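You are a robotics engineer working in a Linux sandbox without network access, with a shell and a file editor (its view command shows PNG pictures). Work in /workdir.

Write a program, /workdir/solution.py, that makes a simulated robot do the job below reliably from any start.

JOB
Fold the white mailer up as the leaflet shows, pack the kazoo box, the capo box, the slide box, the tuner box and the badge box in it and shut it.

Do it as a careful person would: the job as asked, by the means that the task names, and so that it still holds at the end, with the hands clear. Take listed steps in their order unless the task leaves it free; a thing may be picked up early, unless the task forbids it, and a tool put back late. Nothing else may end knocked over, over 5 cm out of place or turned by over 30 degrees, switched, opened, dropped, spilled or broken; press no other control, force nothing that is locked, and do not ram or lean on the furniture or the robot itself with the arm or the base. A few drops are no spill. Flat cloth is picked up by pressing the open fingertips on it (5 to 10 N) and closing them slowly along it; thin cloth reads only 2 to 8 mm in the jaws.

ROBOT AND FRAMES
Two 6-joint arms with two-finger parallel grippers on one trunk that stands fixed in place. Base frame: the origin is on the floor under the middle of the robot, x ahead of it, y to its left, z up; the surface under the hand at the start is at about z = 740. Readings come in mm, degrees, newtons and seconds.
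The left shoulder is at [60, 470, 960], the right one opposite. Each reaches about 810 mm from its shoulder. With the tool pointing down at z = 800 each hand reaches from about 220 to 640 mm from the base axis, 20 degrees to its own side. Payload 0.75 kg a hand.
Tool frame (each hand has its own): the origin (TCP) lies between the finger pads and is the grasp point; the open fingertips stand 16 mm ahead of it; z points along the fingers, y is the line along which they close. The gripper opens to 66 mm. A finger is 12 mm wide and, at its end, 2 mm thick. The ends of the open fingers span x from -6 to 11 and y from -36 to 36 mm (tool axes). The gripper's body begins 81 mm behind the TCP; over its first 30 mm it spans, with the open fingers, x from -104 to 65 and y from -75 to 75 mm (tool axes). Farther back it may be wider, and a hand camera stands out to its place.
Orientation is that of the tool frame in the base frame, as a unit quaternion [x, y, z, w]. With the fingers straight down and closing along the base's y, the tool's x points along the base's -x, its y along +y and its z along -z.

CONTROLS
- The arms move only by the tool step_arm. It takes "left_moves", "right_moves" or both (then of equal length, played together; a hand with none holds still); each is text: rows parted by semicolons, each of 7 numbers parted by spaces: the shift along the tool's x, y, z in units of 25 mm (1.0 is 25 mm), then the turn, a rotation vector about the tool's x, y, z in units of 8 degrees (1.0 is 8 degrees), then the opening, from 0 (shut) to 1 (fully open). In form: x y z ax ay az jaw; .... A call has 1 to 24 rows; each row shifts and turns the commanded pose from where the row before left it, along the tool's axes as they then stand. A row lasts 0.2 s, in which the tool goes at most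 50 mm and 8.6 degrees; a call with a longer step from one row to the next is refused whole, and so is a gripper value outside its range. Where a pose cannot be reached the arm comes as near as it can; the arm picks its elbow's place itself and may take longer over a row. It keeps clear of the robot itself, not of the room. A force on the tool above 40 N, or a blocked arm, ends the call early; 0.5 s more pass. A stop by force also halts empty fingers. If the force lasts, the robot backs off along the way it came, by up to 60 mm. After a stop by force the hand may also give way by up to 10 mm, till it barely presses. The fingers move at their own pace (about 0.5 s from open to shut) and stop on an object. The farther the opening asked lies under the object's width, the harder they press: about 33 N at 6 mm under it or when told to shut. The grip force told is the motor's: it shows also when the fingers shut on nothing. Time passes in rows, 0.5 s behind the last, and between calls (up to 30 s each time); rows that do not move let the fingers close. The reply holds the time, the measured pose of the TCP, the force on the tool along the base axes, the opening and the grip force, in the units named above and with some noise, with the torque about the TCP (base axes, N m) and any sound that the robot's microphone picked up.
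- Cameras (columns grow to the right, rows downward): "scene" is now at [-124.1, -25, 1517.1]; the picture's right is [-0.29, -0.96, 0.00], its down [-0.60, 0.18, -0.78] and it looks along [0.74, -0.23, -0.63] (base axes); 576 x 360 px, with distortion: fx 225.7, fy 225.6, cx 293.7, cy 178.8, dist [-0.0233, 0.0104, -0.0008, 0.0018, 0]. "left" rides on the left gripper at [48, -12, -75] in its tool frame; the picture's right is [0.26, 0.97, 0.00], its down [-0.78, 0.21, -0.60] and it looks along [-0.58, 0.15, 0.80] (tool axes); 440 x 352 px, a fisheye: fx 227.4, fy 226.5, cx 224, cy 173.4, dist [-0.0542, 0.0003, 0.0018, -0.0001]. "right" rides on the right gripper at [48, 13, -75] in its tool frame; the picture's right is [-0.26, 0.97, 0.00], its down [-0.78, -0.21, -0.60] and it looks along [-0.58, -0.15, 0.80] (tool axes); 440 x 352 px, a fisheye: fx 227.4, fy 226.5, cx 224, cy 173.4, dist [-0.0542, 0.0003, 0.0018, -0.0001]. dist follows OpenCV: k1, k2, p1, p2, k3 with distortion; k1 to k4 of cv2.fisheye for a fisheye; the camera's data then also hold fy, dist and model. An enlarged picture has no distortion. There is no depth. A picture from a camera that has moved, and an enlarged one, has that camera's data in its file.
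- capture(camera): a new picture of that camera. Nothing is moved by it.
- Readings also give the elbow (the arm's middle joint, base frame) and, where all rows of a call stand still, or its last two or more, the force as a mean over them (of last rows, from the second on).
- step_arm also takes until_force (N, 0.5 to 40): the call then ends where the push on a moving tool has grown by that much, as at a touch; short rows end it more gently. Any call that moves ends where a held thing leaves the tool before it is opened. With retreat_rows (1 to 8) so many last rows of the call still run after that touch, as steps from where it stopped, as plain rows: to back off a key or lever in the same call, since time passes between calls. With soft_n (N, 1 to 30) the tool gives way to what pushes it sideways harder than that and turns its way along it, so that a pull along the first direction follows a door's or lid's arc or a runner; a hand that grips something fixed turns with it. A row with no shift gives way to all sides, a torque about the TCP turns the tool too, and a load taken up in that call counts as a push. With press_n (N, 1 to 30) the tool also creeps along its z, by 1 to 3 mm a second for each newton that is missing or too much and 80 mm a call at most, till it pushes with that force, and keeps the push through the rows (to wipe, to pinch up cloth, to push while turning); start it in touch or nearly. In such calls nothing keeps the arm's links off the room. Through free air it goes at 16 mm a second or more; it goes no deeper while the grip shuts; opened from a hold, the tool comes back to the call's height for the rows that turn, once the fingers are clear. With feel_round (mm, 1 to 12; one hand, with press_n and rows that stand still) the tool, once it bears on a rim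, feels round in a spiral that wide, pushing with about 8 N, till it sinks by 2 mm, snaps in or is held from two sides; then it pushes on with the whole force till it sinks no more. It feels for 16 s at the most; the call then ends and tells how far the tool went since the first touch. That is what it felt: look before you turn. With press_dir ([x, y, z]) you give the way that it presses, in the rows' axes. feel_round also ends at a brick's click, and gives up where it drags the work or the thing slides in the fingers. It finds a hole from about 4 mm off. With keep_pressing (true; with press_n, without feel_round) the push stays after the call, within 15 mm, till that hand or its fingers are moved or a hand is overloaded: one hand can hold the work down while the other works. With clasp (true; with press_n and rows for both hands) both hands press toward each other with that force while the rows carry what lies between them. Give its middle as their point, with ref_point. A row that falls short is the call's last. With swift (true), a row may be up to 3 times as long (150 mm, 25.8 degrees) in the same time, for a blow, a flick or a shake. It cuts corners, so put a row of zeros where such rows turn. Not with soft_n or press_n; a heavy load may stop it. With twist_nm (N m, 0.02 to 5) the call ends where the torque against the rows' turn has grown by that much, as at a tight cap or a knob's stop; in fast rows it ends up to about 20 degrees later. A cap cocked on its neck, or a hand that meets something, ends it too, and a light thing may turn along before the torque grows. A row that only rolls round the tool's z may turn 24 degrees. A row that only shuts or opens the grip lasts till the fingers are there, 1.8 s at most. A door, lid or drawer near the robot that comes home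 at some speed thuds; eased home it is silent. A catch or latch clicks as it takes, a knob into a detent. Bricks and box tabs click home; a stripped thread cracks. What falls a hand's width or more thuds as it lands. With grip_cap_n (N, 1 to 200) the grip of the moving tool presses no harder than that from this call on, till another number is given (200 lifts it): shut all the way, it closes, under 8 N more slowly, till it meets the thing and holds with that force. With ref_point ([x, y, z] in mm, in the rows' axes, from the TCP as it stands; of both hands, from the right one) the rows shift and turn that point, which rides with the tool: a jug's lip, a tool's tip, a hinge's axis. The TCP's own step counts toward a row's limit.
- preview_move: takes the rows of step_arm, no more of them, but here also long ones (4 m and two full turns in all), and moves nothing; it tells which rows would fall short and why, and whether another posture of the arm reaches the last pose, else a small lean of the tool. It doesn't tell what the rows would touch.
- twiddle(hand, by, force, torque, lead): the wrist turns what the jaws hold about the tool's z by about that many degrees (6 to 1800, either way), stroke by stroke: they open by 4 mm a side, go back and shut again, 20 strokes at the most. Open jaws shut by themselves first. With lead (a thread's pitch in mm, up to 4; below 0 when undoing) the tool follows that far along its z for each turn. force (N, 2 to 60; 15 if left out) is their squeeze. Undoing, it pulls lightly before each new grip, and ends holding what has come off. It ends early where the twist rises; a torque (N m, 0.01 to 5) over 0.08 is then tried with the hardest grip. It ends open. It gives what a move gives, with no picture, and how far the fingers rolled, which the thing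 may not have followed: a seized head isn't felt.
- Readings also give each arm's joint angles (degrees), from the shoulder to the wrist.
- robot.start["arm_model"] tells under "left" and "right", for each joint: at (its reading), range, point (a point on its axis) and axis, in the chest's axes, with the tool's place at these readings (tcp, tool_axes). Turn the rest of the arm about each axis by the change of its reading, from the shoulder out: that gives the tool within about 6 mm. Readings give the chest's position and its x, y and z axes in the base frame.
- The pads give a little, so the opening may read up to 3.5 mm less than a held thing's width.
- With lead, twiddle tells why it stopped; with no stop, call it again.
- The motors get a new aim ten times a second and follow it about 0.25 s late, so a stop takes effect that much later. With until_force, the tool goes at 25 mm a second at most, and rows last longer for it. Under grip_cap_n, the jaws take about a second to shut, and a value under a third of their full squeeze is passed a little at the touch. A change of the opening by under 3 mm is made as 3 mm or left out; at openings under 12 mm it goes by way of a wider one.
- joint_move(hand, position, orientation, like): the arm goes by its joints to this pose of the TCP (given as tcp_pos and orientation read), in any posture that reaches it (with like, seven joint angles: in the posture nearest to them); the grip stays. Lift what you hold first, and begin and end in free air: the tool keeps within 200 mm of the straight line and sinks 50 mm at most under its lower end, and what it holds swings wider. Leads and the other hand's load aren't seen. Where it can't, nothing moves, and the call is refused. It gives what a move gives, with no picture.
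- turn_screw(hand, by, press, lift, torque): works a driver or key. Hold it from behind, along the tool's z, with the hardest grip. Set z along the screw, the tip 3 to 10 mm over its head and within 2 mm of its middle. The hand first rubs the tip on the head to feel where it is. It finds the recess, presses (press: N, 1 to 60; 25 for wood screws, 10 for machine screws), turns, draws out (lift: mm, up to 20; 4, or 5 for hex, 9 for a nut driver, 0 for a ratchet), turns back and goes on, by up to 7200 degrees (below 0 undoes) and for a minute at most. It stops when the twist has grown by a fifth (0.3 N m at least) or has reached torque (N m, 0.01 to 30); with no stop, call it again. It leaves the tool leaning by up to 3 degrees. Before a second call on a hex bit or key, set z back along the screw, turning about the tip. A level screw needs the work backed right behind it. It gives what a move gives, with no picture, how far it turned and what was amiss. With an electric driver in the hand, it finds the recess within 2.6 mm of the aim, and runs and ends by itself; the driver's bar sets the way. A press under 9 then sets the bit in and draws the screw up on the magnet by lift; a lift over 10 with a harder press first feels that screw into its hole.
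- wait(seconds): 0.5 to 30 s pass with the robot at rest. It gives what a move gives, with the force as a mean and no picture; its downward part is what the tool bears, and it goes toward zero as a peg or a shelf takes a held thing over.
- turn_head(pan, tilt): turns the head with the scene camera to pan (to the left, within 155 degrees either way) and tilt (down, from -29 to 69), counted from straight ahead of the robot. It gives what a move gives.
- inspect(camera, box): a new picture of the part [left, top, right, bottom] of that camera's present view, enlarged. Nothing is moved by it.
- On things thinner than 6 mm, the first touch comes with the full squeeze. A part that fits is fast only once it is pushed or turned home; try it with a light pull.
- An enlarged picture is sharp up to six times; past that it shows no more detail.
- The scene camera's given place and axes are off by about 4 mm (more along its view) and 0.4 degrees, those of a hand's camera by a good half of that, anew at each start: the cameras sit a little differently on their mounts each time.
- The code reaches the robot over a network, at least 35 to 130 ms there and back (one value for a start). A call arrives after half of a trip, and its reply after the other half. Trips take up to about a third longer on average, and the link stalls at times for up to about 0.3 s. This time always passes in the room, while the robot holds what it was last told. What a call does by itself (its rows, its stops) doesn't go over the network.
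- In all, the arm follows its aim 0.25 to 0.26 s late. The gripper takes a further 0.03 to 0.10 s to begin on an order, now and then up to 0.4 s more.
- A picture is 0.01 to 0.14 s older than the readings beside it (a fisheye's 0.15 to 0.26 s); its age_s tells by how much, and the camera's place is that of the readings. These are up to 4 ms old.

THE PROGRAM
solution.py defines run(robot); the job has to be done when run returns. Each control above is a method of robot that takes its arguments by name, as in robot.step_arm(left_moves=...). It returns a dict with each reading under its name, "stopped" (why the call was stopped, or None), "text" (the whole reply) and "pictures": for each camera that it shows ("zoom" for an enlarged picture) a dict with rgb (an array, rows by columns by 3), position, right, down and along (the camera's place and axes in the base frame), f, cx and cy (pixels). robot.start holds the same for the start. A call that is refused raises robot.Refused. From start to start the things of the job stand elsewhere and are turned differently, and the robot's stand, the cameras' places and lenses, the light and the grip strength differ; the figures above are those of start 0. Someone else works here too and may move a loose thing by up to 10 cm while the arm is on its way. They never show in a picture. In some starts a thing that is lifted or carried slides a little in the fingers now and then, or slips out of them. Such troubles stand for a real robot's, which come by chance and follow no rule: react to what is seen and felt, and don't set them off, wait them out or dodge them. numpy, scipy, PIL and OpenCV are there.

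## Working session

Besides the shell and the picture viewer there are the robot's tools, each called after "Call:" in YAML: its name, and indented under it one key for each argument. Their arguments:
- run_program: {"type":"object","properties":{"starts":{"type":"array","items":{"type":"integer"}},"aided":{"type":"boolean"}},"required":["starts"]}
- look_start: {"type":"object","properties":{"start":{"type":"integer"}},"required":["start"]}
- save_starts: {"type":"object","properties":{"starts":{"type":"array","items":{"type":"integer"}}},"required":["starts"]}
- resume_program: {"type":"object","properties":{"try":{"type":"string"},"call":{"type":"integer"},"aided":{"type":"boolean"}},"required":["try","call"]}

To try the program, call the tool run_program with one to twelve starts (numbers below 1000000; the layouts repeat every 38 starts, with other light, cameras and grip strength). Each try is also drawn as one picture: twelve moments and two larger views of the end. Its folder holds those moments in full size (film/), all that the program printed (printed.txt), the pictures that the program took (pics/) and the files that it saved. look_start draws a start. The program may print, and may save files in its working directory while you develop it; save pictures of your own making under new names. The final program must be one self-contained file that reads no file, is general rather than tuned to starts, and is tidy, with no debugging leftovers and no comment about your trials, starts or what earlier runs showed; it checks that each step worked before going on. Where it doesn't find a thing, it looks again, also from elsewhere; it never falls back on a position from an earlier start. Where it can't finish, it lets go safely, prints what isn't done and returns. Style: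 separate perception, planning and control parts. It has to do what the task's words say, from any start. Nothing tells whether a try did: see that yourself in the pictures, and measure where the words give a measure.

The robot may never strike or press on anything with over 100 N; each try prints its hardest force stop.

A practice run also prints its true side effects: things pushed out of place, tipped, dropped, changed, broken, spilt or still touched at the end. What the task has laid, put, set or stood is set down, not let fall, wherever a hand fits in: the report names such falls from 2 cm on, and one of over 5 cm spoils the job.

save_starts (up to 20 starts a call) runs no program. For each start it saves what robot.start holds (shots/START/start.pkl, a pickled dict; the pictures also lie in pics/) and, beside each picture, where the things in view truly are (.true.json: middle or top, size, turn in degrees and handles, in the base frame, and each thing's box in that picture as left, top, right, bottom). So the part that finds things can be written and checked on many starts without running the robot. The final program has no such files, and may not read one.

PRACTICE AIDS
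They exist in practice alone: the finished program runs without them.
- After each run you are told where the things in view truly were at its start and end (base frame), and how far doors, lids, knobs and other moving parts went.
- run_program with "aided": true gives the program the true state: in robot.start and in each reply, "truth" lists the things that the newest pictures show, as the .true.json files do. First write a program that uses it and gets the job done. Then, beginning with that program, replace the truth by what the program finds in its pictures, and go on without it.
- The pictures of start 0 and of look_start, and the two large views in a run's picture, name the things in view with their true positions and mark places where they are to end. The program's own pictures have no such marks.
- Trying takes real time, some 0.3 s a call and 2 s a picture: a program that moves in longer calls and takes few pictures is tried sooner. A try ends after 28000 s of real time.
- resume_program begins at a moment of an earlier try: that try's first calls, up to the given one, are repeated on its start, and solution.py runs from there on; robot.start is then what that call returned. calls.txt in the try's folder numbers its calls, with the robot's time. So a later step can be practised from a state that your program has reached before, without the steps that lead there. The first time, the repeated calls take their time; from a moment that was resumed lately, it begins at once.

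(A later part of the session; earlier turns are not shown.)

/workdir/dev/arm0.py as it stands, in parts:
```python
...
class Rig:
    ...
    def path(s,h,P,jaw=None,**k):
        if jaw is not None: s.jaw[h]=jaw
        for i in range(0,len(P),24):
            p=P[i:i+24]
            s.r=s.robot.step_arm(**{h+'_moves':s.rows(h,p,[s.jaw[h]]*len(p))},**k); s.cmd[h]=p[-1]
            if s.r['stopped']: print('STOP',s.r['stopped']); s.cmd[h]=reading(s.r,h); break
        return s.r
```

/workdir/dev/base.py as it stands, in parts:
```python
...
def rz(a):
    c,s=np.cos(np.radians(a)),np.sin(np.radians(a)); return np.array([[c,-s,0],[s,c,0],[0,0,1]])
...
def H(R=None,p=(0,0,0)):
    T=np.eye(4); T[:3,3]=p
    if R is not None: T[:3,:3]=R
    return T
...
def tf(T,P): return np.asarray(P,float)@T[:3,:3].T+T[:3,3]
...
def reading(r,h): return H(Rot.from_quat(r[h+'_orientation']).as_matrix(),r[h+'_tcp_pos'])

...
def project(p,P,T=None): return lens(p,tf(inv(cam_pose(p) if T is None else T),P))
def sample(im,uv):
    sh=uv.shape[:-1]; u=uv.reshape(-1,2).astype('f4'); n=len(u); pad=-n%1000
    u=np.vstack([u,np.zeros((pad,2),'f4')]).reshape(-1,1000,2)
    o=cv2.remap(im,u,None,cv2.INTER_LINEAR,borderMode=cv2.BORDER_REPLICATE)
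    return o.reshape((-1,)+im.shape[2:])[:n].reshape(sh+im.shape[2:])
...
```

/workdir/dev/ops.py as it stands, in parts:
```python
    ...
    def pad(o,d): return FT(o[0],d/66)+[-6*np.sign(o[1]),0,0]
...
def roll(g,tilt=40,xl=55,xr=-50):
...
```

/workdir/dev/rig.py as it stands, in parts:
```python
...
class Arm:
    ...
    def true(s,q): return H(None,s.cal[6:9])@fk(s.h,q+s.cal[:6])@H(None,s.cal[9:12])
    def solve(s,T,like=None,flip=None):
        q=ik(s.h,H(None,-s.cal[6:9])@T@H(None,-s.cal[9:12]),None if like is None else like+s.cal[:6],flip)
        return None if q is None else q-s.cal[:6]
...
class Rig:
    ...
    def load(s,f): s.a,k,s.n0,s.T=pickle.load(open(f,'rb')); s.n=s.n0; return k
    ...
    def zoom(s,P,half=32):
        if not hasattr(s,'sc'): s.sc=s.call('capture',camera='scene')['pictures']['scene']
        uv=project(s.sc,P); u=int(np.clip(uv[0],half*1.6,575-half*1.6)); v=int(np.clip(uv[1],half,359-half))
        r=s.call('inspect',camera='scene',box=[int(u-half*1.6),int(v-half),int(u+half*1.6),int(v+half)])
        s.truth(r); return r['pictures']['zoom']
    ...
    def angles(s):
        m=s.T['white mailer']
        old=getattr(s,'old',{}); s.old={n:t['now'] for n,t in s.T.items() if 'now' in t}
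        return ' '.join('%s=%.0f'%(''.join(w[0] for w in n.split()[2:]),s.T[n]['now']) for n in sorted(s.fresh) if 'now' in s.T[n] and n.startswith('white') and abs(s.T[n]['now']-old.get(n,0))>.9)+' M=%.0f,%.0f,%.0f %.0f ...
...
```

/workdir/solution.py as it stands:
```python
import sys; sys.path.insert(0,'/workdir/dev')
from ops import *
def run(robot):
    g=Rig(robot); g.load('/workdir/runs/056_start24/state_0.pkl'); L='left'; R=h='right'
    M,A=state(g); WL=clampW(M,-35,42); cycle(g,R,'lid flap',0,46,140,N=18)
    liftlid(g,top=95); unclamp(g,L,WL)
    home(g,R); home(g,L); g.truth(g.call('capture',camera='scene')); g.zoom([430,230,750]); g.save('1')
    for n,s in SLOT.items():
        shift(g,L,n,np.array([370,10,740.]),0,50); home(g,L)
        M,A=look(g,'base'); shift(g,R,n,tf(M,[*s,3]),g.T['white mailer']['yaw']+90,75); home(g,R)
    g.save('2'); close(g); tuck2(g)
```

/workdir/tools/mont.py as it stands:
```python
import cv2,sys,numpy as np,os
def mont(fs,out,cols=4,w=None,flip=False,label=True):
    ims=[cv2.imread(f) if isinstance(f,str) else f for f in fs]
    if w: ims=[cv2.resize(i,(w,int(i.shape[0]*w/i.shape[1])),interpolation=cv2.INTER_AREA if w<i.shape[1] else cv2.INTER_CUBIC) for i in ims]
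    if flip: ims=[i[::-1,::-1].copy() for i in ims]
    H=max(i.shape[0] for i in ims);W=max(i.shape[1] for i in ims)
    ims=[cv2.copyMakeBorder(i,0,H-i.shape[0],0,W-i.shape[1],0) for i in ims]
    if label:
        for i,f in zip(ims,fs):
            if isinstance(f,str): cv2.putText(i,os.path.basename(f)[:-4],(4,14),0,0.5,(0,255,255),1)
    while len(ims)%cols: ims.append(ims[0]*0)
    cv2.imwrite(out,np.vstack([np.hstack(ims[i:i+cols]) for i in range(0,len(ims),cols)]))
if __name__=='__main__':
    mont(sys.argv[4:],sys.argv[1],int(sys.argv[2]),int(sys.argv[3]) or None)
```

```bash
mkdir -p /workdir/src && cd /workdir/src && cat > a_geometry.py <<'E'
"""Fold a roll-end mailer from its flat blank, pack five small boxes in it and shut it.

The file has five parts: models (geometry, arms, mailer), perception, planning, control and the job.
Units are millimetres, degrees and newtons. A pose is a 4 x 4 matrix; most functions also take stacks.
"""
import itertools
import re
from dataclasses import dataclass, field

import cv2
import numpy as np
from scipy import ndimage
from scipy.spatial import cKDTree
from scipy.spatial.transform import Rotation

TABLE = 740.0
LEFT, RIGHT = 'left', 'right'
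X, Y, Z = np.eye(3)


class Setback(Exception):
    """A step went wrong in a way that a fresh look and another attempt may mend."""


class GiveUp(Exception):
    """The job cannot be carried on."""


# ======================================================================================================
# Models: geometry
# ======================================================================================================

def sind(angle):
    return np.sin(np.radians(angle))


def cosd(angle):
    return np.cos(np.radians(angle))


def atand(y, x):
    return np.degrees(np.arctan2(y, x))


def wrap(angle, period=360):
    return (angle + period / 2) % period - period / 2


def norm(v):
    return np.linalg.norm(v, axis=-1)


def unit(v):
    v = np.asarray(v, float)
    return v / (norm(v)[..., None] + 1e-12)


def span(first, last, step):
    """Evenly spaced values from first to last, at most step apart."""
    return np.linspace(first, last, int(np.ceil(abs(last - first) / step - 1e-9)) + 1)


def grid(*axes):
    """All combinations of the given values, one per row."""
    return np.stack(np.meshgrid(*axes, indexing='ij'), -1).reshape(-1, len(axes)).astype(float)


def spin(axis, angle):
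    """Rotation matrices about the x (0), y (1) or z (2) axis."""
    i, j = (axis + 1) % 3, (axis + 2) % 3
    R = np.zeros(np.shape(angle) + (3, 3))
    R[..., axis, axis] = 1
    R[..., i, i] = R[..., j, j] = cosd(angle)
    R[..., j, i] = sind(angle)
    R[..., i, j] = -R[..., j, i]
    return R


def turn(vector):
    return Rotation.from_rotvec(vector, degrees=True).as_matrix()


def turn_vector(pose):
    return Rotation.from_matrix(pose[..., :3, :3]).as_rotvec(degrees=True)


def frame(R=np.eye(3), p=(0, 0, 0)):
    p = np.asarray(p, float)
    T = np.zeros(np.broadcast_shapes(R.shape[:-2], p.shape[:-1]) + (4, 4))
    T[..., :3, :3], T[..., :3, 3], T[..., 3, 3] = R, p, 1
    return T


def shift(x=0.0, y=0.0, z=0.0):
    return frame(p=(x, y, z))


def nudge(six):
    """The pose of a small shift (first three numbers) and rotation vector (last three)."""
    return frame(turn(six[..., 3:6]), six[..., :3])


def lying(place, z=TABLE):
    """The pose of a thing that lies level at place = (x, y, yaw)."""
    place = np.asarray(place, float)
    return frame(spin(2, place[..., 2]), place * [1, 1, 0] + Z * z)


def inverse(T):
    R = np.swapaxes(T[..., :3, :3], -1, -2)
    return frame(R, -(R @ T[..., :3, 3:])[..., 0])


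def apply(T, points):
    points = np.asarray(points, float)
    if points.ndim == 1:
        return T[..., :3, :3] @ points + T[..., :3, 3]
    return points @ np.swapaxes(T[..., :3, :3], -1, -2) + T[..., None, :3, 3]


def glide(start, goals, step, angle=6.0):
    """Poses along straight lines from start through the goals, with bounded shifts and turns."""
    poses = []
    for goal in goals:
        move, twist = goal[:3, 3] - start[:3, 3], turn_vector(inverse(start) @ goal)
        count = int(max(norm(move) / step, norm(twist) / angle)) + 1
        parts = np.arange(1, count + 1)[:, None] / count
        poses += list(frame(start[:3, :3] @ turn(parts * twist), start[:3, 3] + parts * move))
        start = goal
    return np.array(poses)


def robust_fit(residuals, spread, softness, start=None, rounds=4):
    """Parameters, a priori zero give or take spread, that explain the residuals in spite of outliers."""
    spread = np.asarray(spread, float)
    x = np.zeros(len(spread)) if start is None else np.array(start, float)
    for _ in range(rounds):
        e = residuals(x)
        J = np.stack([(residuals(x + d) - e) / 0.01 for d in np.eye(len(x)) * 0.01], 1)
        weight = 1 / (softness ** 2 + e ** 2) / 4
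        x -= np.linalg.solve(J.T @ (J * weight[:, None]) + np.diag(spread ** -2), J.T @ (e * weight) + x / spread ** 2)
    return x
E
cat > b_arms.py <<'E'
# ======================================================================================================
# Models: the arms
# ======================================================================================================

SIDE = {LEFT: -1, RIGHT: 1}
SHOULDER = {hand: np.array([60.0, -470 * side, 960]) for hand, side in SIDE.items()}
UPPER_ARM, FOREARM, HAND = np.array([60.0, 0, 300]), 300.0, 200.0
JOINT_LOW = np.array([-175, -104, 2, -175, -105, -175.0])
JOINT_HIGH = np.array([175, 70, 178, 175, 126, 175.0])
FULL_OPENING = 66.0
TIP = np.array([2.5, 0, 16])                      # between the fingertips, tool frame
PLATFORM_FRONT, PLATFORM_TOP = 182.0, 836.0       # the trunk's slab that carries the shoulders

# Corners of the gripper's body, and spheres (x, y, z, radius) that cover it.
HAND_CORNERS = np.vstack([grid((-19, 21), (-75, 75), (-72, -97)), grid([-104], (-22, 22), (-95, -118)),
                          grid([65], (-22, 22), (-72, -88)), grid((-35, 35), (-35, 35), (-130, -200))])
HAND_SPHERES = np.vstack([grid([1], (-54, -27, 0, 27, 54), [-84], [23]), grid([0], [0], (-130, -165, -200), [36]),
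                          [[46, 0, -80, 24], [-78, 0, -105, 28], [-45, 0, -100, 22]]])

# The soft joints: give under gravity (deg per N m), under a push (N m per deg), and their dead band (deg).
SAG = np.array([0, 0.175, 0.1, 0.5, 0.3, 0])
STIFFNESS = np.array([2.9, 4.4, 5.0, 1.0, 2.3, 0.45])
DEAD_BAND = np.array([0.155, 0.55, 0.45, 0.18, 0.28, 0.19])
DEAD_BAND_PER_LOAD = np.array([0, 0.42, 0, 0, 0, 0])


def links(hand, q):
    """Elbow, wrist and the orientations of the six links."""
    signs = (SIDE[hand], 1, 1, SIDE[hand], 1, SIDE[hand])
    turns = [spin(axis, sign * q[..., i]) for i, (axis, sign) in enumerate(zip((2, 1, 1, 2, 1, 2), signs))]
    R = list(itertools.accumulate(turns, np.matmul))
    elbow = SHOULDER[hand] + R[1] @ UPPER_ARM
    return elbow, elbow + R[2][..., 2] * FOREARM, R


def tool_pose(hand, q):
    _, wrist, R = links(hand, q)
    return frame(R[5], wrist + R[5][..., 2] * HAND)


def joint_angles(hand, T):
    """Inverse kinematics with the elbow up and the wrist bent forward; NaN where out of reach."""
    w = T[..., :3, 3] - T[..., :3, 2] * HAND - SHOULDER[hand]
    upper, crook = norm(UPPER_ARM), atand(UPPER_ARM[0], UPPER_ARM[2])
    with np.errstate(invalid='ignore'):
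        bend = np.degrees(np.arccos((norm(w) ** 2 - upper ** 2 - FOREARM ** 2) / (2 * upper * FOREARM)))
    pan = atand(w[..., 1], w[..., 0])
    lift = atand(norm(w[..., :2]), w[..., 2]) - atand(FOREARM * sind(bend), upper + FOREARM * cosd(bend))
    M = np.swapaxes(spin(2, pan) @ spin(1, lift + bend), -1, -2) @ T[..., :3, :3]
    side = SIDE[hand]
    return np.stack([side * pan, lift - crook, bend + crook, side * atand(M[..., 1, 2], M[..., 0, 2]),
                     atand(norm(M[..., :2, 2]), M[..., 2, 2]), side * atand(M[..., 2, 1], -M[..., 2, 0])], -1)


def joint_axes(hand, q):
    """A point on each joint's axis, and its direction."""
    elbow, wrist, R = links(hand, q)
    side, shoulder = SIDE[hand], SHOULDER[hand]
    return (np.array([shoulder, shoulder, elbow, wrist, wrist, wrist]),
            np.array([side * Z, R[0][:, 1], R[0][:, 1], side * R[2][:, 2], R[3][:, 1], side * R[5][:, 2]]))


def joint_torques(hand, q, point, force):
    """Torques (N m) about the six axes of a force that acts at a point."""
    origins, axes = joint_axes(hand, q)
    return (np.cross(point - origins, force) * axes).sum(1) / 1000


def gravity_torques(hand, q):
    elbow, wrist, R = links(hand, q)
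    masses = ((2, 0.79, SHOULDER[hand] + R[1] @ [20, 0, 205]), (3, 0.74, elbow + 0.6 * (wrist - elbow)),
              (6, 0.95, wrist + R[5][:, 2] * 90))
    return sum(joint_torques(hand, q, centre, -9.81 * mass * Z) * (np.arange(6) < borne_by)
               for borne_by, mass, centre in masses)


def finger_spheres(opening):
    return np.array([[2.5, side * (opening / 2 + out), z, radius] for side in (-1, 1)
                     for out, z, radius in ((1, 10, 6), (3, -10, 10), (7, -35, 15), (10, -60, 19))])


def arm_spheres(hand, q, opening):
    """Centres and radii of spheres that cover fingers, gripper and forearm."""
    elbow, wrist, _ = links(hand, q)
    spheres = np.vstack([finger_spheres(opening), HAND_SPHERES])
    forearm = wrist[..., None, :] + (elbow - wrist)[..., None, :] * np.linspace(0.2, 1, 5)[:, None]
    return np.concatenate([apply(tool_pose(hand, q), spheres[:, :3]), forearm], -2), np.r_[spheres[:, 3], [40] * 5]


def pointing(point, along, closing, part=TIP):
    """The tool pose that puts a part of the hand at a point, with given finger and closing directions."""
    along = unit(along)
    closing = unit(closing - along * np.dot(closing, along))
    R = np.stack([np.cross(closing, along), closing, along], 1)
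    return frame(R, point - R @ part)


def fingertip(side, opening):
    return TIP + Y * side * (opening / 2 + 0.5)


@dataclass
class Kinematics:
    """One arm's map between joint readings and where its tool really is."""
    hand: str
    offsets: np.ndarray = field(default_factory=lambda: np.zeros(6))
    displacement: np.ndarray = field(default_factory=lambda: np.zeros(3))

    def pose(self, q):
        return shift(*self.displacement) @ tool_pose(self.hand, q + self.offsets)

    def joints(self, T):
        return joint_angles(self.hand, shift(*-self.displacement) @ T) - self.offsets

    def spheres(self, q, opening):
        centres, radii = arm_spheres(self.hand, q + self.offsets, opening)
        return centres + self.displacement, radii


def read_pose(reply, hand):
    return frame(Rotation.from_quat(reply[hand + '_orientation']).as_matrix(), reply[hand + '_tcp_pos'])


def read_joints(reply, hand):
    """The joint readings, sharpened with the finer digits of the pose reading."""
    q = np.delete(np.array(reply[hand + '_joint angles'], float), 2)
    read, model = read_pose(reply, hand), tool_pose(hand, q)
    origins, axes = joint_axes(hand, q)
    rates = np.vstack([np.radians(np.cross(axes, model[:3, 3] - origins).T) / 0.25, axes.T / 0.06, np.eye(6) / 0.05])
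    gaps = np.r_[(read - model)[:3, 3] / 0.25, turn_vector(read @ inverse(model)) / 0.06, np.zeros(6)]
    return q + np.linalg.lstsq(rates, gaps, rcond=None)[0]
E
cat > c_mailer.py <<'E'
# ======================================================================================================
# Models: the mailer and the things to pack
# ======================================================================================================
# The mailer's frame lies under the middle of its base; y runs from the front wall to the lid, and the
# "near" side wall is at +x. Panels are described where they lie in the flat blank.

CARD = 3.0
SIDE_X, EAR_Y, WING_X = 106.5, 88.2, 101.0
FRONT_Y, TOP_Y, INNER_Y, BACK_Y, LID_Y, FLAP_Y = -91.7, -144.7, -151.5, 91.6, 144.6, 317.6
SIDE_LENGTH, WING_LENGTH, FLAP_LENGTH, ROLL_LENGTH = 52.3, 45.0, 46.0, 58.0
SIDES = {'near': 1, 'far': -1}


@dataclass
class Panel:
    parent: str
    hinge: tuple            # a point on the hinge
    outward: tuple          # from the parent into this panel
    outline: list


def mirrored(half):
    return half + [(-x, y) for x, y in half[::-1]]


def make_panels():
    panels = {
        'base': Panel('', (0, 0), (0, 0), mirrored([(SIDE_X, FRONT_Y), (SIDE_X, BACK_Y)])),
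        'front wall': Panel('base', (0, FRONT_Y), (0, -1), mirrored([(SIDE_X, FRONT_Y), (SIDE_X, TOP_Y)])),
        'wall top': Panel('front wall', (0, TOP_Y), (0, -1), mirrored([(102.8, TOP_Y), (102.8, INNER_Y)])),
        'inner wall': Panel('wall top', (0, INNER_Y), (0, -1), mirrored(
            [(102.6, INNER_Y), (99.7, -202.5), (76.2, -202.5), (73.3, -205.5), (43, -205.5), (40.3, -202.5)])),
        'back wall': Panel('base', (0, BACK_Y), (0, 1), mirrored([(106, BACK_Y), (106, LID_Y)])),
        'lid': Panel('back wall', (0, LID_Y), (0, 1), mirrored([(WING_X, LID_Y), (WING_X, FLAP_Y)])),
        'flap': Panel('lid', (0, FLAP_Y), (0, 1), mirrored([(96.6, FLAP_Y), (85, FLAP_Y + FLAP_LENGTH)]))}
    wall = [(SIDE_X, -EAR_Y), (SIDE_X + SIDE_LENGTH, -EAR_Y), (SIDE_X + SIDE_LENGTH, EAR_Y), (SIDE_X, EAR_Y)]
    ear = [(109.7, EAR_Y), (156.8, EAR_Y), (156.8, 128), (146.5, 147.8), (109.7, 147.8)]
    wing = [(WING_X, 151.5), (110, 153.5), (118, 159), (128, 169), (138, 184), (146, 201), (146, 294.5), (WING_X, 312.5)]
    for side, s in SIDES.items():
        panels[f'{side} wall'] = Panel('base', (s * SIDE_X, 0), (s, 0), [(s * x, y) for x, y in wall])
        panels[f'{side} wing'] = Panel('lid', (s * WING_X, 245), (s, 0), [(s * x, y) for x, y in wing])
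        for end, e in (('front', -1), ('back', 1)):
            panels[f'{side} {end} ear'] = Panel(f'{side} wall', (s * 133, e * EAR_Y), (0, e),
                                                [(s * x, e * y) for x, y in ear])
    return panels


PANELS = make_panels()
BLANK_OUTLINE = mirrored([
    (40.3, -202.5), (43, -205.5), (73.3, -205.5), (76.2, -202.5), (99.7, -202.5), (102.8, -146), (107, -146),
    (109.7, -147.8), (146.5, -147.8), (156.8, -128), (156.8, -88.7), (158.8, -88.7), (158.8, 88.7), (156.8, 88.7),
    (156.8, 128), (146.5, 147.8), (109.7, 147.8), (106, 145.5), (102.5, 145.5), (102.5, 151.5), (110, 153.5),
    (118, 159), (128, 169), (138, 184), (146, 201), (146, 294.5), (102.5, 312), (102.5, 318.5), (96.3, 319.5),
    (85, 363.5)])


def rim_samples(outline, step, shortest=12):
    """Points along the longer edges of a polygon in the plane z = 0, and the outward normals there."""
    corners = np.array(outline, float)
    sense = np.sign(cv2.contourArea(corners.astype(np.float32), oriented=True))
    points, normals = [], []
    for a, b in zip(corners, np.roll(corners, -1, 0)):
        length, along = norm(b - a), unit(b - a)
        if length >= shortest:
            for s in span(3, length - 3, step):
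                points.append([*(a + along * s), 0])
                normals.append([sense * along[1], -sense * along[0], 0])
    return np.array(points).reshape(-1, 3), np.array(normals).reshape(-1, 3)


def folded(name, angles):
    """Takes a panel's flat coordinates to the mailer's frame, with the hinges at the given angles."""
    panel = PANELS[name]
    if not panel.parent:
        return np.eye(4)
    (ox, oy), pivot, angle = panel.outward, np.array([*panel.hinge, CARD / 2]), angles.get(name, 0.0)
    R = spin(0, oy * angle) if oy else spin(1, -ox * angle)
    return folded(panel.parent, angles) @ frame(R, pivot - R @ pivot)


def hinge_frame(name):
    """A frame under a hinge of the flat blank: x points inward, y along the hinge and z up."""
    inward = -np.array([*PANELS[name].outward, 0.0])
    return frame(np.stack([inward, np.cross(Z, inward), Z], 1), [*PANELS[name].hinge, 0])


def face_samples(outline, step=14):
    corners = np.array(outline, np.float32)
    inside = [p for p in grid(*[span(low, high, step) for low, high in zip(corners.min(0), corners.max(0))])
              if cv2.pointPolygonTest(corners, tuple(p), True) > -1]
    return np.c_[np.vstack([corners, inside]), np.full(len(corners) + len(inside), CARD / 2)]


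FACE_SAMPLES = {name: face_samples(panel.outline) for name, panel in PANELS.items()}


def shell(angles, rims_only=False):
    """Points all over the card, or along the panels' rims alone, in the mailer's frame."""
    return np.vstack([apply(folded(name, angles), rim_samples(panel.outline, 45, 6)[0] if rims_only
                            else FACE_SAMPLES[name]) for name, panel in PANELS.items()])


@dataclass
class Mailer:
    place: np.ndarray       # x, y, yaw
    angles: dict = field(default_factory=lambda: {name: 0.0 for name in PANELS if name != 'base'})

    @property
    def pose(self):
        return lying(self.place)


@dataclass
class Item:
    name: str
    size: tuple
    hue: float              # degrees on the colour circle
    slot: tuple             # where it goes in the mailer, its long side along y


ITEMS = [Item('kazoo box', (100, 28, 22), 25, (-68, 5)), Item('capo box', (80, 40, 20), 175, (-4, 32)),
         Item('slide box', (66, 26, 24), 265, (62, 38)), Item('tuner box', (46, 40, 22), 357, (62, -32)),
         Item('badge box', (42, 42, 18), 340, (-4, -38))]
BOARD_SIZE, LEAFLET_SIZE = (170, 300, 9), (420, 193, 265)
E
cd /workdir; python3 - <<'E'
import cv2,glob,json
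for f in sorted(glob.glob('runs/046_start24/pics/*zoom.png'))[:4]: print(cv2.imread(f).shape, json.load(open(f[:-3]+'json')))
import pickle
d=pickle.load(open('shots/24/start.pkl','rb')); print(list(d)); print(d['text'][-900:])
for s in range(38):
    for c in ('scene','left','right'):
        for t in json.load(open(f'/workdir/shots/{s}/pics/000_{c}.true.json'))['things']:
            if 'leaflet' in t['name']: print(s,t)
E
grep -h "STOP\|>>" runs/*/printed.txt | cut -c1-220 | sed 's/[0-9.]\+/N/g' | sort | uniq -c | sort -rn | head
```

```text
(358, 576, 3) {'position': [-123.3, 10.8, 1512.3], 'right': [0.1281, -0.9918, 0.0], 'down': [-0.666, -0.086, -0.7409], 'along': [0.7348, 0.0949, -0.6716], 'f': 1038.6, 'cx': 68.2, 'cy': -58.5, 'age_s': 0.042}
(358, 576, 3) {'position': [-123.3, 10.8, 1512.3], 'right': [0.1281, -0.9918, 0.0], 'down': [-0.666, -0.0861, -0.7409], 'along': [0.7348, 0.0949, -0.6716], 'f': 1038.6, 'cx': 63.7, 'cy': -63.0, 'age_s': 0.05}
(440, 440, 3) {'position': [381.4, -248.3, 880.2], 'right': [-0.9974, -0.0575, 0.0454], 'down': [0.003, 0.5867, 0.8098], 'along': [-0.0732, 0.8078, -0.5849], 'f': 883.2, 'cx': 179.1, 'cy': 453.1, 'age_s': 0.231}
(358, 576, 3) {'position': [-123.3, 10.8, 1512.3], 'right': [0.1281, -0.9918, 0.0], 'down': [-0.666, -0.086, -0.7409], 'along': [0.7348, 0.0949, -0.6716], 'f': 1038.6, 'cx': 63.7, 'cy': -63.0, 'age_s': 0.039}
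['stopped', 'text', 't', 'left_tcp_pos', 'left_orientation', 'left_contact_force', 'left_ft_torque', 'left_opening', 'left_finger_force', 'left_joint angles', 'left_elbow', 'right_tcp_pos', 'right_orientation', 'right_contact_force', 'right_ft_torque', 'right_opening', 'right_finger_force', 'right_joint angles', 'right_elbow', 'chest position', 'chest axes', 'head pan, tilt', 'pictures', 'arm_model']
t: 0.0
left_tcp_pos: [387.2, 239.9, 991.5]
left_orientation: [0.001, 1.0, 0.004, -0.005]
left_contact_force: [0.1, 0.2, -0.5]
left_ft_torque: [0.0, -0.02, 0.03]
left_opening: 66.1
left_finger_force: 0.1
left_joint angles: [35.1, 9.3, 0.0, 91.2, 0.1, 80.2, 34.9]
left_elbow: [147.9, 408.1, 1246.0]
right_tcp_pos: [348.9, -58.6, 987.2]
right_orientation: [0.0, 1.0, -0.006, -0.004]
right_contact_force: [0.2, 0.4, -0.2]
right_ft_torque: [0.02, -0.04, -0.04]
right_opening: 66.1
right_finger_force: 0.0
right_joint angles: [54.9, 31.1, 0.0, 58.8, 0.1, 91.0, 54.8]
right_elbow: [177.7, -302.0, 1185.9]
chest position: [0.1, 0.0, 960.0]
chest axes: [[1.0, -0.0002, 0.0], [0.0002, 1.0, 0.0], [0.0, 0.0, 1.0]]
head pan, tilt: [7.4, 42.2]
6 {'name': 'mailer leaflet', 'centre': [619.0, -315.0, 873.0], 'size': [420.0, 193.0, 265.0], 'yaw': -74.0, 'tilt': 0, 'foot_top_z': [740.0, 1005.0], 'box': [229, 34, 359, 170]}
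6 {'name': 'mailer leaflet', 'centre': [619.0, -315.0, 873.0], 'size': [420.0, 193.0, 265.0], 'yaw': -74.0, 'tilt': 0, 'foot_top_z': [740.0, 1005.0], 'box': [31, 178, 149, 318]}
6 {'name': 'mailer leaflet', 'centre': [619.0, -315.0, 873.0], 'size': [420.0, 193.0, 265.0], 'yaw': -74.0, 'tilt': 0, 'foot_top_z': [740.0, 1005.0], 'box': [162, 129, 391, 327]}
21 {'name': 'mailer leaflet', 'centre': [670.0, -249.0, 873.0], 'size': [420.0, 193.0, 265.0], 'yaw': -88.0, 'tilt': 0, 'foot_top_z': [740.0, 1005.0], 'box': [263, 58, 397, 163]}
21 {'name': 'mailer leaflet', 'centre': [670.0, -249.0, 873.0], 'size': [420.0, 193.0, 265.0], 'yaw': -88.0, 'tilt': 0, 'foot_top_z': [740.0, 1005.0], 'box': [35, 179, 156, 337]}
21 {'name': 'mailer leaflet', 'centre': [670.0, -249.0, 873.0], 'size': [420.0, 193.0, 265.0], 'yaw': -88.0, 'tilt': 0, 'foot_top_z': [740.0, 1005.0], 'box': [147, 145, 370, 320]}
     14 STOP stopped in row N (right hand): the force on the tool passed its limit at N N (the readings are from
      4   >> N ["right hand out of reach, approached as far as the arm can: row N (row N: the arm can't take that pose from this posture; short by N mm and N degrees)"]
      3 STOP stopped in row N (right hand): the held thing left the tool; the commanded pose is now the measured 
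      2 STOP stopped in row N (right hand): the held thing left the tool; the commanded pose is now the measured
      2 STOP stopped in row N (left hand): the force on the tool passed its limit at N N (the readings are from after the stop); the commanded pose is now the measured one t: N
      2     if r['stopped']: print('STOP',r['stopped'],r['text'][:N]); raise RuntimeError
      1   >> N ['right hand out of reach, approached as far as the arm can: row N (row N: the arm would meet the other arm; short by N mm and N degrees)']
      1   >> N ['right hand out of reach, approached as far as the arm can: row N (row N: joint N at its end (N is at the shoulder); short by N mm and N degrees)']
      1   >> N ['left hand out of reach, approached as far as the arm can: row N (row N: the arm would meet the other arm; short by N mm and N degrees)']
```

```bash
cd /workdir; cat > tools/col.py <<'E'
import sys,pickle,json; sys.path.insert(0,'dev')
from base import *
np.set_printoptions(suppress=True,linewidth=200,precision=2)
rows=[]
for s in range(38):
    d=pickle.load(open(f'shots/{s}/start.pkl','rb')); p=d['pictures']['scene']
    T={}
    for c in ('left','right','scene'):
        for t in json.load(open(f'shots/{s}/pics/000_{c}.true.json'))['things']: T[t['name']]=t
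    m=T['white mailer']; M=H(rz(m['yaw']),[*m['centre'][:2],743]); im=p['rgb'].astype('f4')
    def col(P): return np.median(sample(im,project(p,np.array(P,float))),0)
    g=lambda a,b:[[x,y,0] for x in a for y in b]
    o=[col(tf(M,g((-30,0,30,60),(-50,0,50,200)))),col(tf(M,g((-40,0,40),(380,390,400)))),col(tf(M,g((-40,0,40),(-220,-215))))]
    if 'order board' in T:
        b=T['order board']; o.append(col(tf(H(rz(b['yaw']),[*b['centre'][:2],749]),g((-72,72),(-130,-60,0,60,130)))))
    else: o.append(np.zeros(3))
    rows.append(np.concatenate(o))
    if s%3==0: print(s,*[v.astype(int) for v in o])
r=np.array(rows)
for k,n in enumerate(('white','green','mat','wood')):
    c=r[:,3*k:3*k+3]; c=c[c.sum(1)>0]; h=cv2.cvtColor((c/255).astype('f4')[None],cv2.COLOR_RGB2HSV)[0]; print(n,np.percentile(h,[0,10,50,90,100],axis=0).T)
E
python3 tools/col.py
```

```text
0 [240 240 229] [114 137 111] [133 134 128] [194 165 118]
3 [254 255 251] [140 156 124] [127 117 111] [211 153 110]
6 [226 216 195] [60 62 51] [113 110 105] [160 127  84]
9 [255 244 225] [120 135 110] [144 136 129] [218 167 118]
12 [226 223 200] [100 122  94] [121 120 111] [142 108  71]
15 [238 233 221] [105 129 109] [122 124 123] [202 169 121]
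18 [208 201 184] [105 120  94] [118 112 103] [191 153 106]
21 [254 250 234] [93 81 74] [155 142 136] [242 185 129]
24 [238 227 202] [109 127 101] [105 100  93] [179 145 100]
27 [223 213 197] [103 123 102] [96 92 89] [185 151 107]
30 [242 240 224] [84 83 76] [172 170 160] [204 171 119]
33 [245 235 214] [111 131 103] [137 132 123] [200 159 109]
36 [254 252 238] [141 155 125] [172 160 146] [232 185 126]
white [[ 30.61  37.57  48.03 123.35 352.72]
 [  0.     0.     0.08   0.13   0.17]
 [  0.82   0.9    0.99   1.     1.  ]]
green [[ 19.85  80.1  102.45 137.47 204.64]
 [  0.04   0.17   0.19   0.23   0.35]
 [  0.25   0.4    0.53   0.61   0.65]]
mat [[  8.64  21.67  33.83 196.43 265.53]
 [  0.01   0.03   0.09   0.16   0.28]
 [  0.38   0.43   0.53   0.67   0.77]]
wood [[26.04 29.73 33.13 37.6  39.68]
 [ 0.3   0.37  0.44  0.49  0.51]
 [ 0.56  0.67  0.79  0.93  1.  ]]
```

```bash
cd /workdir/src && cat > d1_pictures.py <<'E'
# ======================================================================================================
# Perception: pictures
# ======================================================================================================

def stated_pose(picture):
    u, _, v = np.linalg.svd(np.array([picture['right'], picture['down'], picture['along']]).T)
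    return frame(u @ v, picture['position'])


def sample(image, pixels):
    """Bilinear samples of an image at any array of (column, row) places."""
    flat = np.asarray(pixels, np.float32).reshape(-1, 2)
    padded = np.vstack([flat, np.zeros((-len(flat) % 1024, 2), np.float32)]).reshape(-1, 1024, 2)
    values = cv2.remap(image, padded, None, cv2.INTER_LINEAR, borderMode=cv2.BORDER_REPLICATE)
    return values.reshape((-1,) + image.shape[2:])[:len(flat)].reshape(pixels.shape[:-1] + image.shape[2:])


class Shot:
    """A picture with its lens and the best known pose of its camera."""

    def __init__(self, picture, correction=np.eye(4)):
        self.picture = picture
        self.rgb = picture['rgb'].astype(np.float32)
        self.pose = stated_pose(picture) @ correction
        self.size = np.array(self.rgb.shape[1::-1])

    def project(self, points, pose=None):
        """Pixels of points, as seen from the camera's pose or from other poses."""
        lens = self.picture
        x, y, z = np.moveaxis(apply(inverse(self.pose if pose is None else pose), points), -1, 0)
        if lens.get('model') == 'fisheye':
            r = np.hypot(x, y) + 1e-9
            angle = np.arctan2(r, z)
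            scale = angle * np.polyval([*lens['dist'][3::-1], 1], angle ** 2) / r
            a, b = x * scale, y * scale
        else:
            a, b = x / np.maximum(z, 1), y / np.maximum(z, 1)
            if lens.get('model') == 'radial':
                k1, k2, p1, p2, k3 = lens['dist']
                r2 = a * a + b * b
                scale = np.polyval([k3, k2, k1, 1], r2)
                a, b = (a * scale + 2 * p1 * a * b + p2 * (r2 + 2 * a * a),
                        b * scale + 2 * p2 * a * b + p1 * (r2 + 2 * b * b))
        return np.stack([lens['f'] * a + lens['cx'], lens.get('fy', lens['f']) * b + lens['cy']], -1)

    def holds(self, pixels, border=3):
        return ((pixels > border) & (pixels < self.size - 1 - border)).all(-1)

    def cross_directions(self, points, tangents, pose=None):
        """Pixels of points on edges, and the unit normals of those edges in the picture."""
        pixels = self.project(points, pose)
        along = unit(self.project(points + tangents, pose) - pixels)
        return pixels, along[..., ::-1] * [1, -1]


class EdgeMap:
    """How clearly a picture shows an edge of a given direction at each pixel, from 0 to 1."""
    DIRECTIONS = 12

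    def __init__(self, shot, faint=0.02):
        self.shot = shot
        logarithm = cv2.GaussianBlur(np.log(shot.rgb + 25), (0, 0), 0.7)
        gx, gy = (cv2.Sobel(logarithm, cv2.CV_32F, *order, scale=1 / 8) for order in ((1, 0), (0, 1)))
        channels = []
        for angle in np.arange(self.DIRECTIONS) * 180 / self.DIRECTIONS:
            c, s = float(cosd(angle)), float(sind(angle))
            kernel = cv2.warpAffine(np.pad(np.ones((7, 1), np.float32) / 7, ((0, 0), (3, 3))),
                                    cv2.getRotationMatrix2D((3, 3), -angle, 1), (7, 7))
            across, along = (norm(cv2.filter2D(g, -1, kernel)) / 3 ** 0.5 for g in (gx * c + gy * s, gy * c - gx * s))
            strength = np.maximum(across - 1.5 * along, 0)
            channels.append(strength ** 2 / (strength ** 2 + faint ** 2))
        self.layers = {0: np.stack(channels, -1)}

    def layer(self, slack):
        """The map with every edge smeared over slack pixels."""
        if slack not in self.layers:
            disc = cv2.getStructuringElement(cv2.MORPH_ELLIPSE, (2 * (slack // 2) + 1,) * 2)
            self.layers[slack] = cv2.GaussianBlur(cv2.dilate(self.layers[0], disc), (0, 0), slack / 2)
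        return self.layers[slack]

    def evidence(self, points, tangents, slack=0):
        pixels, normals = self.shot.cross_directions(points, tangents)
        direction = np.rint(atand(normals[..., 1], normals[..., 0]) * self.DIRECTIONS / 180).astype(int)
        u, v = np.moveaxis(np.rint(np.clip(pixels, 0, self.shot.size - 1)).astype(int), -1, 0)
        return self.layer(slack)[v, u, direction % self.DIRECTIONS] * self.shot.holds(pixels, 1)


def in_batches(function, rows, size=2000):
    return np.concatenate([function(rows[i:i + size]) for i in range(0, len(rows), size)])


# ======================================================================================================
# Perception: the flat blank, which also serves to calibrate the cameras and arms
# ======================================================================================================

BLANK_RIM, BLANK_NORMALS = rim_samples(BLANK_OUTLINE, 6, 14)
CELL = 5.0
MAP_X, MAP_Y = np.arange(0, 1200, CELL), np.arange(-1100, 700, CELL)


def top_view(shot, z=TABLE):
    """The picture spread out over the map of the table; black where it does not reach."""
    pixels = shot.project(grid(MAP_X, MAP_Y, [z])).reshape(len(MAP_X), len(MAP_Y), 2)
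    smooth = cv2.GaussianBlur(shot.rgb, (0, 0), shot.picture['f'] / 600)
    return sample(smooth, pixels) * shot.holds(pixels, 1)[..., None]


def map_cells(points):
    """Row and column of points in the map of the table."""
    return (np.asarray(points)[..., :2] - [MAP_X[0], MAP_Y[0]]) / CELL


def map_mask(polygon):
    mask = np.zeros((len(MAP_X), len(MAP_Y)), np.uint8)
    return cv2.fillPoly(mask, [np.rint(map_cells(polygon)[:, ::-1]).astype(np.int32)], 1) > 0


def find_blank(shot):
    """The rough place of the flat blank, and how well its shape fits there (1 is perfect)."""
    paleness = top_view(shot).min(2)
    white = np.percentile(paleness[:160, 40:260], 96)
    votes = np.clip((paleness / white - 0.7) * 6, -1, 1).astype(np.float32)
    votes[paleness < 0.25 * white] = -0.3
    reach, best = 80, (-1, None)
    votes = np.pad(votes, reach, constant_values=-0.3)
    for yaw in range(0, 360, 3):
        corners = np.array(BLANK_OUTLINE) @ spin(2, yaw)[:2, :2].T / CELL + reach
        shape = cv2.fillPoly(np.zeros((2 * reach + 1,) * 2, np.float32), [np.rint(corners[:, ::-1]).astype(np.int32)], 1)
        inner, halo = cv2.erode(shape, np.ones((9, 9))), cv2.dilate(shape, np.ones((9, 9))) - shape
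        template = (shape / shape.sum() + (shape - inner) / (shape - inner).sum() - 2 * halo / halo.sum()) / 4
        _, fit, _, (column, row) = cv2.minMaxLoc(cv2.matchTemplate(votes, template, cv2.TM_CCORR))
        if fit > best[0]:
            best = fit, np.array([MAP_X[row], MAP_Y[column], yaw])
    return best[1], best[0]


@dataclass
class Sighting:
    """Points of the blank's rim, and the lines in a picture on which they were seen."""
    shot: Shot
    points: np.ndarray
    pixels: np.ndarray
    normals: np.ndarray

    def misfit(self, camera, bloom=0.0):
        return ((self.shot.project(self.points, camera) - self.pixels) * self.normals).sum(1) + bloom


def trace_blank(shot, camera, blank, reach):
    """Looks up to reach pixels to either side of the expected rim for the step from white to the table."""
    points, outward = apply(blank, BLANK_RIM + Z * CARD), BLANK_NORMALS @ blank[:3, :3].T
    pixels, normals = shot.cross_directions(points, np.cross(outward, Z), camera)
    normals *= np.sign(((shot.project(points + outward, camera) - pixels) * normals).sum(1))[:, None]
    steps = np.arange(-reach - 3, reach + 3.01, 0.5)
    colours = sample(shot.rgb, pixels[:, None] + normals[:, None] * steps[:, None])
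    pale, white = colours.min(2), np.percentile(shot.rgb.min(2), 97)
    drop = (pale[:, :-12] + pale[:, 2:-10] + pale[:, 4:-8] - pale[:, 8:-4] - pale[:, 10:-2] - pale[:, 12:]) / 3
    merit = np.minimum(drop, 2.5 * (pale[:, 5:-7] - pale[:, 7:-5])) * (1 - 0.3 * np.abs(steps[6:-6]) / reach)
    merit *= (pale[:, 1:-11] > 0.6 * white) & (colours[:, 11:-1].max(2) > 0.26 * white)
    best = merit.argmax(1)
    profile = np.take_along_axis(pale, best[:, None] + np.arange(1, 12), 1)
    whiteness = (profile[:, 1:-1] - profile[:, -1:]) / (profile[:, :1] - profile[:, -1:] + 1e-3)
    offset = steps[best + 6] + (np.clip(whiteness, 0, 1).sum(1) - 4.5) / 2
    ahead = unit(apply(inverse(camera), points))[:, 2] > 0.55
    keep = (merit.max(1) > 0.15 * white) & shot.holds(pixels, 5) & ahead
    return Sighting(shot, points[keep], (pixels + normals * offset[:, None])[keep], normals[keep])


def aim_at_blank(shot, camera, blank):
    """The turn of the camera about itself at which the blank's rim parts white from darker best."""
    poses = camera @ frame(turn(grid(span(-10, 10, 1), span(-10, 10, 1), span(-6, 6, 3))))
    rim, outward = apply(blank, BLANK_RIM[::2] + Z * CARD), BLANK_NORMALS[::2] @ blank[:3, :3].T
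    pale = cv2.GaussianBlur(shot.rgb.min(2), (0, 0), 2)
    pale = np.maximum(pale, 0.45 * np.percentile(pale, 97))
    inside, outside = shot.project(rim - 6 * outward, poses), shot.project(rim + 6 * outward, poses)
    return poses[((sample(pale, inside) - sample(pale, outside)) * shot.holds(outside)).sum(1).argmax()]


def fit_camera(shot, camera, blank, reaches):
    """The camera's pose from the blank's rim, and the share of the rim's points that agree with it."""
    for reach in reaches:
        sighting = trace_blank(shot, camera, blank, reach)
        if len(sighting.points) < 20:
            return camera, 0.0
        x = robust_fit(lambda x: sighting.misfit(camera @ nudge(x), x[6]), [10] * 3 + [2] * 3 + [0.3], 0.12 * reach)
        camera = camera @ nudge(x)
    return camera, float(np.sum(np.abs(sighting.misfit(camera, x[6])) < 0.8)) / len(BLANK_RIM)


def level_scene_camera(shot, place):
    """The blank's exact place, and the correction of the scene camera's pose that lays it on the table."""
    camera, share = fit_camera(shot, shot.pose, lying(place), (16, 10, 6, 4, 3))
    sighting = trace_blank(shot, camera, lying(place), 3)

    def residuals(x):
        return sighting.misfit(lying(place) @ inverse(lying(place + x[6:9])) @ shot.pose @ nudge(x), x[9])

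    x = np.zeros(10)
    for softness in (30, 3, 0.5):
        x = robust_fit(residuals, [3, 3, 5, 0.3, 0.3, 0.3, 100, 100, 30, 0.5], softness, x)
    return place + x[6:9], nudge(x), share


class ArmCalibration:
    """Finds an arm's joint offsets from what its hand camera sees of the flat blank."""
    SPREAD = [3] * 6 + [5] * 3 + [2.5] * 3 + [0.4] * 3 + [0.4]

    def __init__(self, hand, blank):
        self.hand, self.blank = hand, blank
        self.x = np.zeros(len(self.SPREAD))     # joint offsets, displacement, the camera's seat, bloom
        self.views, self.sightings = [], []

    @property
    def kinematics(self):
        return Kinematics(self.hand, self.x[:6].copy(), self.x[6:9].copy())

    def camera(self, x, q, mount):
        return Kinematics(self.hand, x[:6], x[6:9]).pose(q) @ mount @ nudge(x[9:15])

    def add(self, shot, q, mount):
        """Takes in a picture, if the blank is found in it."""
        camera = aim_at_blank(shot, self.camera(self.x, q, mount), self.blank)
        camera, share = fit_camera(shot, camera, self.blank, (16, 10, 6, 4, 3, 3))
        sighting = trace_blank(shot, camera, self.blank, 3)
        if share > 0.2 and share * len(BLANK_RIM) > 0.8 * len(sighting.points):
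            self.views.append((q, mount))
            self.sightings.append(sighting)
            self.solve((20, 4, 1))

    def residuals(self, x):
        return np.concatenate([s.misfit(self.camera(x, *view), x[15]) for s, view in zip(self.sightings, self.views)])

    def solve(self, softnesses):
        for softness in softnesses:
            self.x = robust_fit(self.residuals, self.SPREAD, softness, self.x, 2)

    def error(self):
        """The typical misfit in pixels."""
        return float(np.median(np.abs(self.residuals(self.x)))) if self.views else np.inf


# ======================================================================================================
# Perception: the table and what else stands on it
# ======================================================================================================

@dataclass
class Survey:
    table: np.ndarray       # masks over the map
    clutter: np.ndarray
    leaflet: np.ndarray     # place


def wire_samples(corners, step):
    """Points and tangents along a line through the corners."""
    corners = np.array(corners, float)
    pieces = [(a + unit(b - a) * s, unit(b - a)) for a, b in zip(corners, corners[1:])
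              for s in span(step / 3, norm(b - a) - step / 3, step)]
    return np.array([p for p, _ in pieces]), np.array([t for _, t in pieces])


def leaflet_face():
    width, depth, height = LEAFLET_SIZE
    return [(-width / 2, -depth / 2, 0), (width / 2, -depth / 2, 0), (width / 2, 0, height), (-width / 2, 0, height)]


def find_leaflet(shot):
    """The place at which the frame of the standing leaflet best meets edges, with a pale face within."""
    face = np.array(leaflet_face())
    points, tangents = wire_samples([*face, face[0]], 30)
    inner = face.mean(0) + 0.85 * (points[::2] - face.mean(0))
    edges, colours = EdgeMap(shot, 0.04), cv2.GaussianBlur(shot.rgb, (0, 0), 2)
    pale = np.clip((2 * colours.min(2) - colours.max(2)) / 90, 0, 1)

    def merit(places, slack):
        poses = lying(places)
        rim = edges.evidence(apply(poses, points), apply(frame(poses[:, :3, :3]), tangents), slack)
        return rim.mean(1) + sample(pale, shot.project(apply(poses, inner))).mean(1)

    places = grid(span(520, 1100, 14), span(-550, 350, 14), span(-126, -54, 6))
    seeds = places[np.argsort(-in_batches(lambda p: merit(p, 6), places))[:40]]
    for step, slack in ((5, 3), (2, 0)):
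        places = (seeds[:, None] + grid(*[span(-2, 2, 1)] * 3) * [step, step, step / 3]).reshape(-1, 3)
        seeds = places[np.argsort(-in_batches(lambda p: merit(p, slack), places))[:40]]
    return seeds[0]


def survey_table(shot, blank):
    """Where the green table lies, and where things other than the blank take up room on it."""
    red, green, blue = np.moveaxis(top_view(shot) + 8, 2, 0)
    felt = ndimage.binary_opening((green > 1.045 * np.maximum(red, blue)) & (green > 55), iterations=3)
    labels, count = ndimage.label(felt)
    areas = ndimage.sum(felt, labels, range(1, count + 1))
    felt = np.isin(labels, 1 + np.flatnonzero(areas > 0.08 * areas.max()))
    hull = cv2.convexHull(np.argwhere(felt).astype(np.int32))[:, 0]
    table = map_mask(hull * CELL + [MAP_X[0], MAP_Y[0]])
    coloured = (red > 1.3 * blue) & (red > 1.06 * green) | (blue > 1.22 * red) & (blue > green)
    card = ndimage.binary_dilation(map_mask(apply(blank, np.c_[BLANK_OUTLINE, np.zeros(len(BLANK_OUTLINE))])))
    clutter = ndimage.binary_opening(coloured & table & ~card, iterations=2)
    clutter = ndimage.binary_fill_holes(ndimage.binary_closing(clutter, iterations=5))
    return Survey(table, clutter, find_leaflet(shot))
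E
cd /workdir; cat > tools/build.py <<'E'
"""python3 tools/build.py [dev header lines...]: joins src/*.py into solution.py"""
import sys,glob,os
def source(dev=False):
    fs=[f for f in sorted(glob.glob('/workdir/src/*.py')) if dev or not os.path.basename(f).startswith('z')]
    return '\n\n\n'.join(open(f).read().strip('\n') for f in fs)+'\n'
if __name__=='__main__':
    dev=len(sys.argv)>1
    open('/workdir/solution.py','w').write(source(dev)+''.join('\n'+a for a in sys.argv[1:])+('\n' if dev else ''))
E
cat > tools/S.py <<'E'
"""from S import *: everything in src, plus helpers"""
import sys,glob,os,pickle,json,time
for _f in sorted(glob.glob('/workdir/src/*.py')): exec(compile(open(_f).read(),_f,'exec'),globals())
from mont import mont
np.set_printoptions(suppress=True,linewidth=200,precision=1)
def start(s):
    d=pickle.load(open(f'/workdir/shots/{s}/start.pkl','rb')); T={}
    for c in ('left','right','scene'):
        for t in json.load(open(f'/workdir/shots/{s}/pics/000_{c}.true.json'))['things']: T[t['name']]=t
    return d,T
def pic(f):
    p=json.load(open(f[:-3]+'json')); p['rgb']=cv2.imread(f)[...,::-1].copy(); return p
def dots(im,uv,c=(0,0,255),k=1):
    for u in np.reshape(uv,(-1,2)):
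        if np.isfinite(u).all() and abs(u).max()<1e4: cv2.circle(im,(int(round(((u[0]+.5)*k-.5)*8)),int(round(((u[1]+.5)*k-.5)*8))),5,c,-1,cv2.LINE_AA,3)
def show_survey(shot,place,sv,label):
    im=(255*(top_view(shot)/255)**.7).astype('u1')[...,::-1].copy()
    for m,c in ((sv.table,(255,255,0)),(sv.clutter,(0,0,255)),(map_mask(apply(lying(place),np.c_[BLANK_OUTLINE,np.zeros(len(BLANK_OUTLINE))])),(255,0,255))):
        im[m&~ndimage.binary_erosion(m)]=c
    f=apply(lying(sv.leaflet),leaflet_face()); o=shot.pose[:3,3]; f=o+(f-o)*((740-o[2])/(f[:,2:]-o[2]))
    cv2.polylines(im,[map_cells(f)[:,::-1].astype('i4')],True,(0,255,255))
    im=im[230:20:-1,335:15:-1].copy(); cv2.putText(im,str(label),(5,20),0,.6,(255,255,0),2); return im
E
cat > tools/t1.py <<'E'
from S import *
ims=[]
for s in map(int,sys.argv[1:]):
    d,T=start(s); sh=Shot(d['pictures']['scene']); t=time.time(); p,f=find_blank(sh); t1=time.time(); sv=survey_table(sh,lying(p)); m=T['white mailer']
    print(s,p-[*m['centre'][:2],m['yaw']%360],'%.2f'%f,sv.leaflet,end=' | ' if s%2==0 else '\n'); ims.append(show_survey(sh,p,sv,s))
print(t1-t,time.time()-t1); mont(ims,'/workdir/view/a.png',5)
E
cd tools; python3 t1.py $(seq 0 19)
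```

```text
0 [ 3. -9.  0.] 0.76 [ 941.3 -262.2 -104.3] | 1 [7. 6. 1.] 0.86 [ 841.4 -181.2  -75. ]
2 [ 6. -8.  0.] 0.82 [ 999.5 -207.8 -101. ] | 3 [ 8.  3. -1.] 0.80 [ 825.8 -178.2  -77.7]
4 [ 6. -4.  0.] 0.84 [ 863.4 -158.3  -85.3] | 5 [-1.  4.  0.] 0.88 [845.6 -53.5 -88.7]
6 [-2. -9.  0.] 0.56 [ 621.7 -313.6  -74.7] | 7 [13.  6.  0.] 0.68 [ 778.6 -236.5  -81.3]
8 [-2. 15.  0.] 0.81 [789.4 -50.5 -83.7] | 9 [-1. -2.  1.] 0.86 [ 851.6 -191.   -81.3]
10 [-15.   1.   1.] 0.84 [ 804.  -213.7  -76.3] | 11 [0. 5. 1.] 0.74 [ 867.2 -228.5  -98.3]
12 [23. -4.  1.] 0.79 [ 837.8 -242.4 -111. ] | 13 [ 4. -4.  1.] 0.84 [ 770.6 -176.3  -85.3]
14 [  6. -11.   1.] 0.79 [ 808.  -251.2  -88.3] | 15 [ 9.  2. -1.] 0.76 [ 724.1 -389.7  -91.3]
16 [-10.  -1.   1.] 0.77 [ 903.7 -239.5 -107. ] | 17 [2. 2. 0.] 0.84 [ 856.4 -189.  -106.3]
18 [11.  2.  0.] 0.86 [ 865.  -257.2  -96. ] | 19 [ 6. -1.  1.] 0.85 [ 824.  -319.5  -92.3]
0.2811119556427002 0.6169688701629639
```

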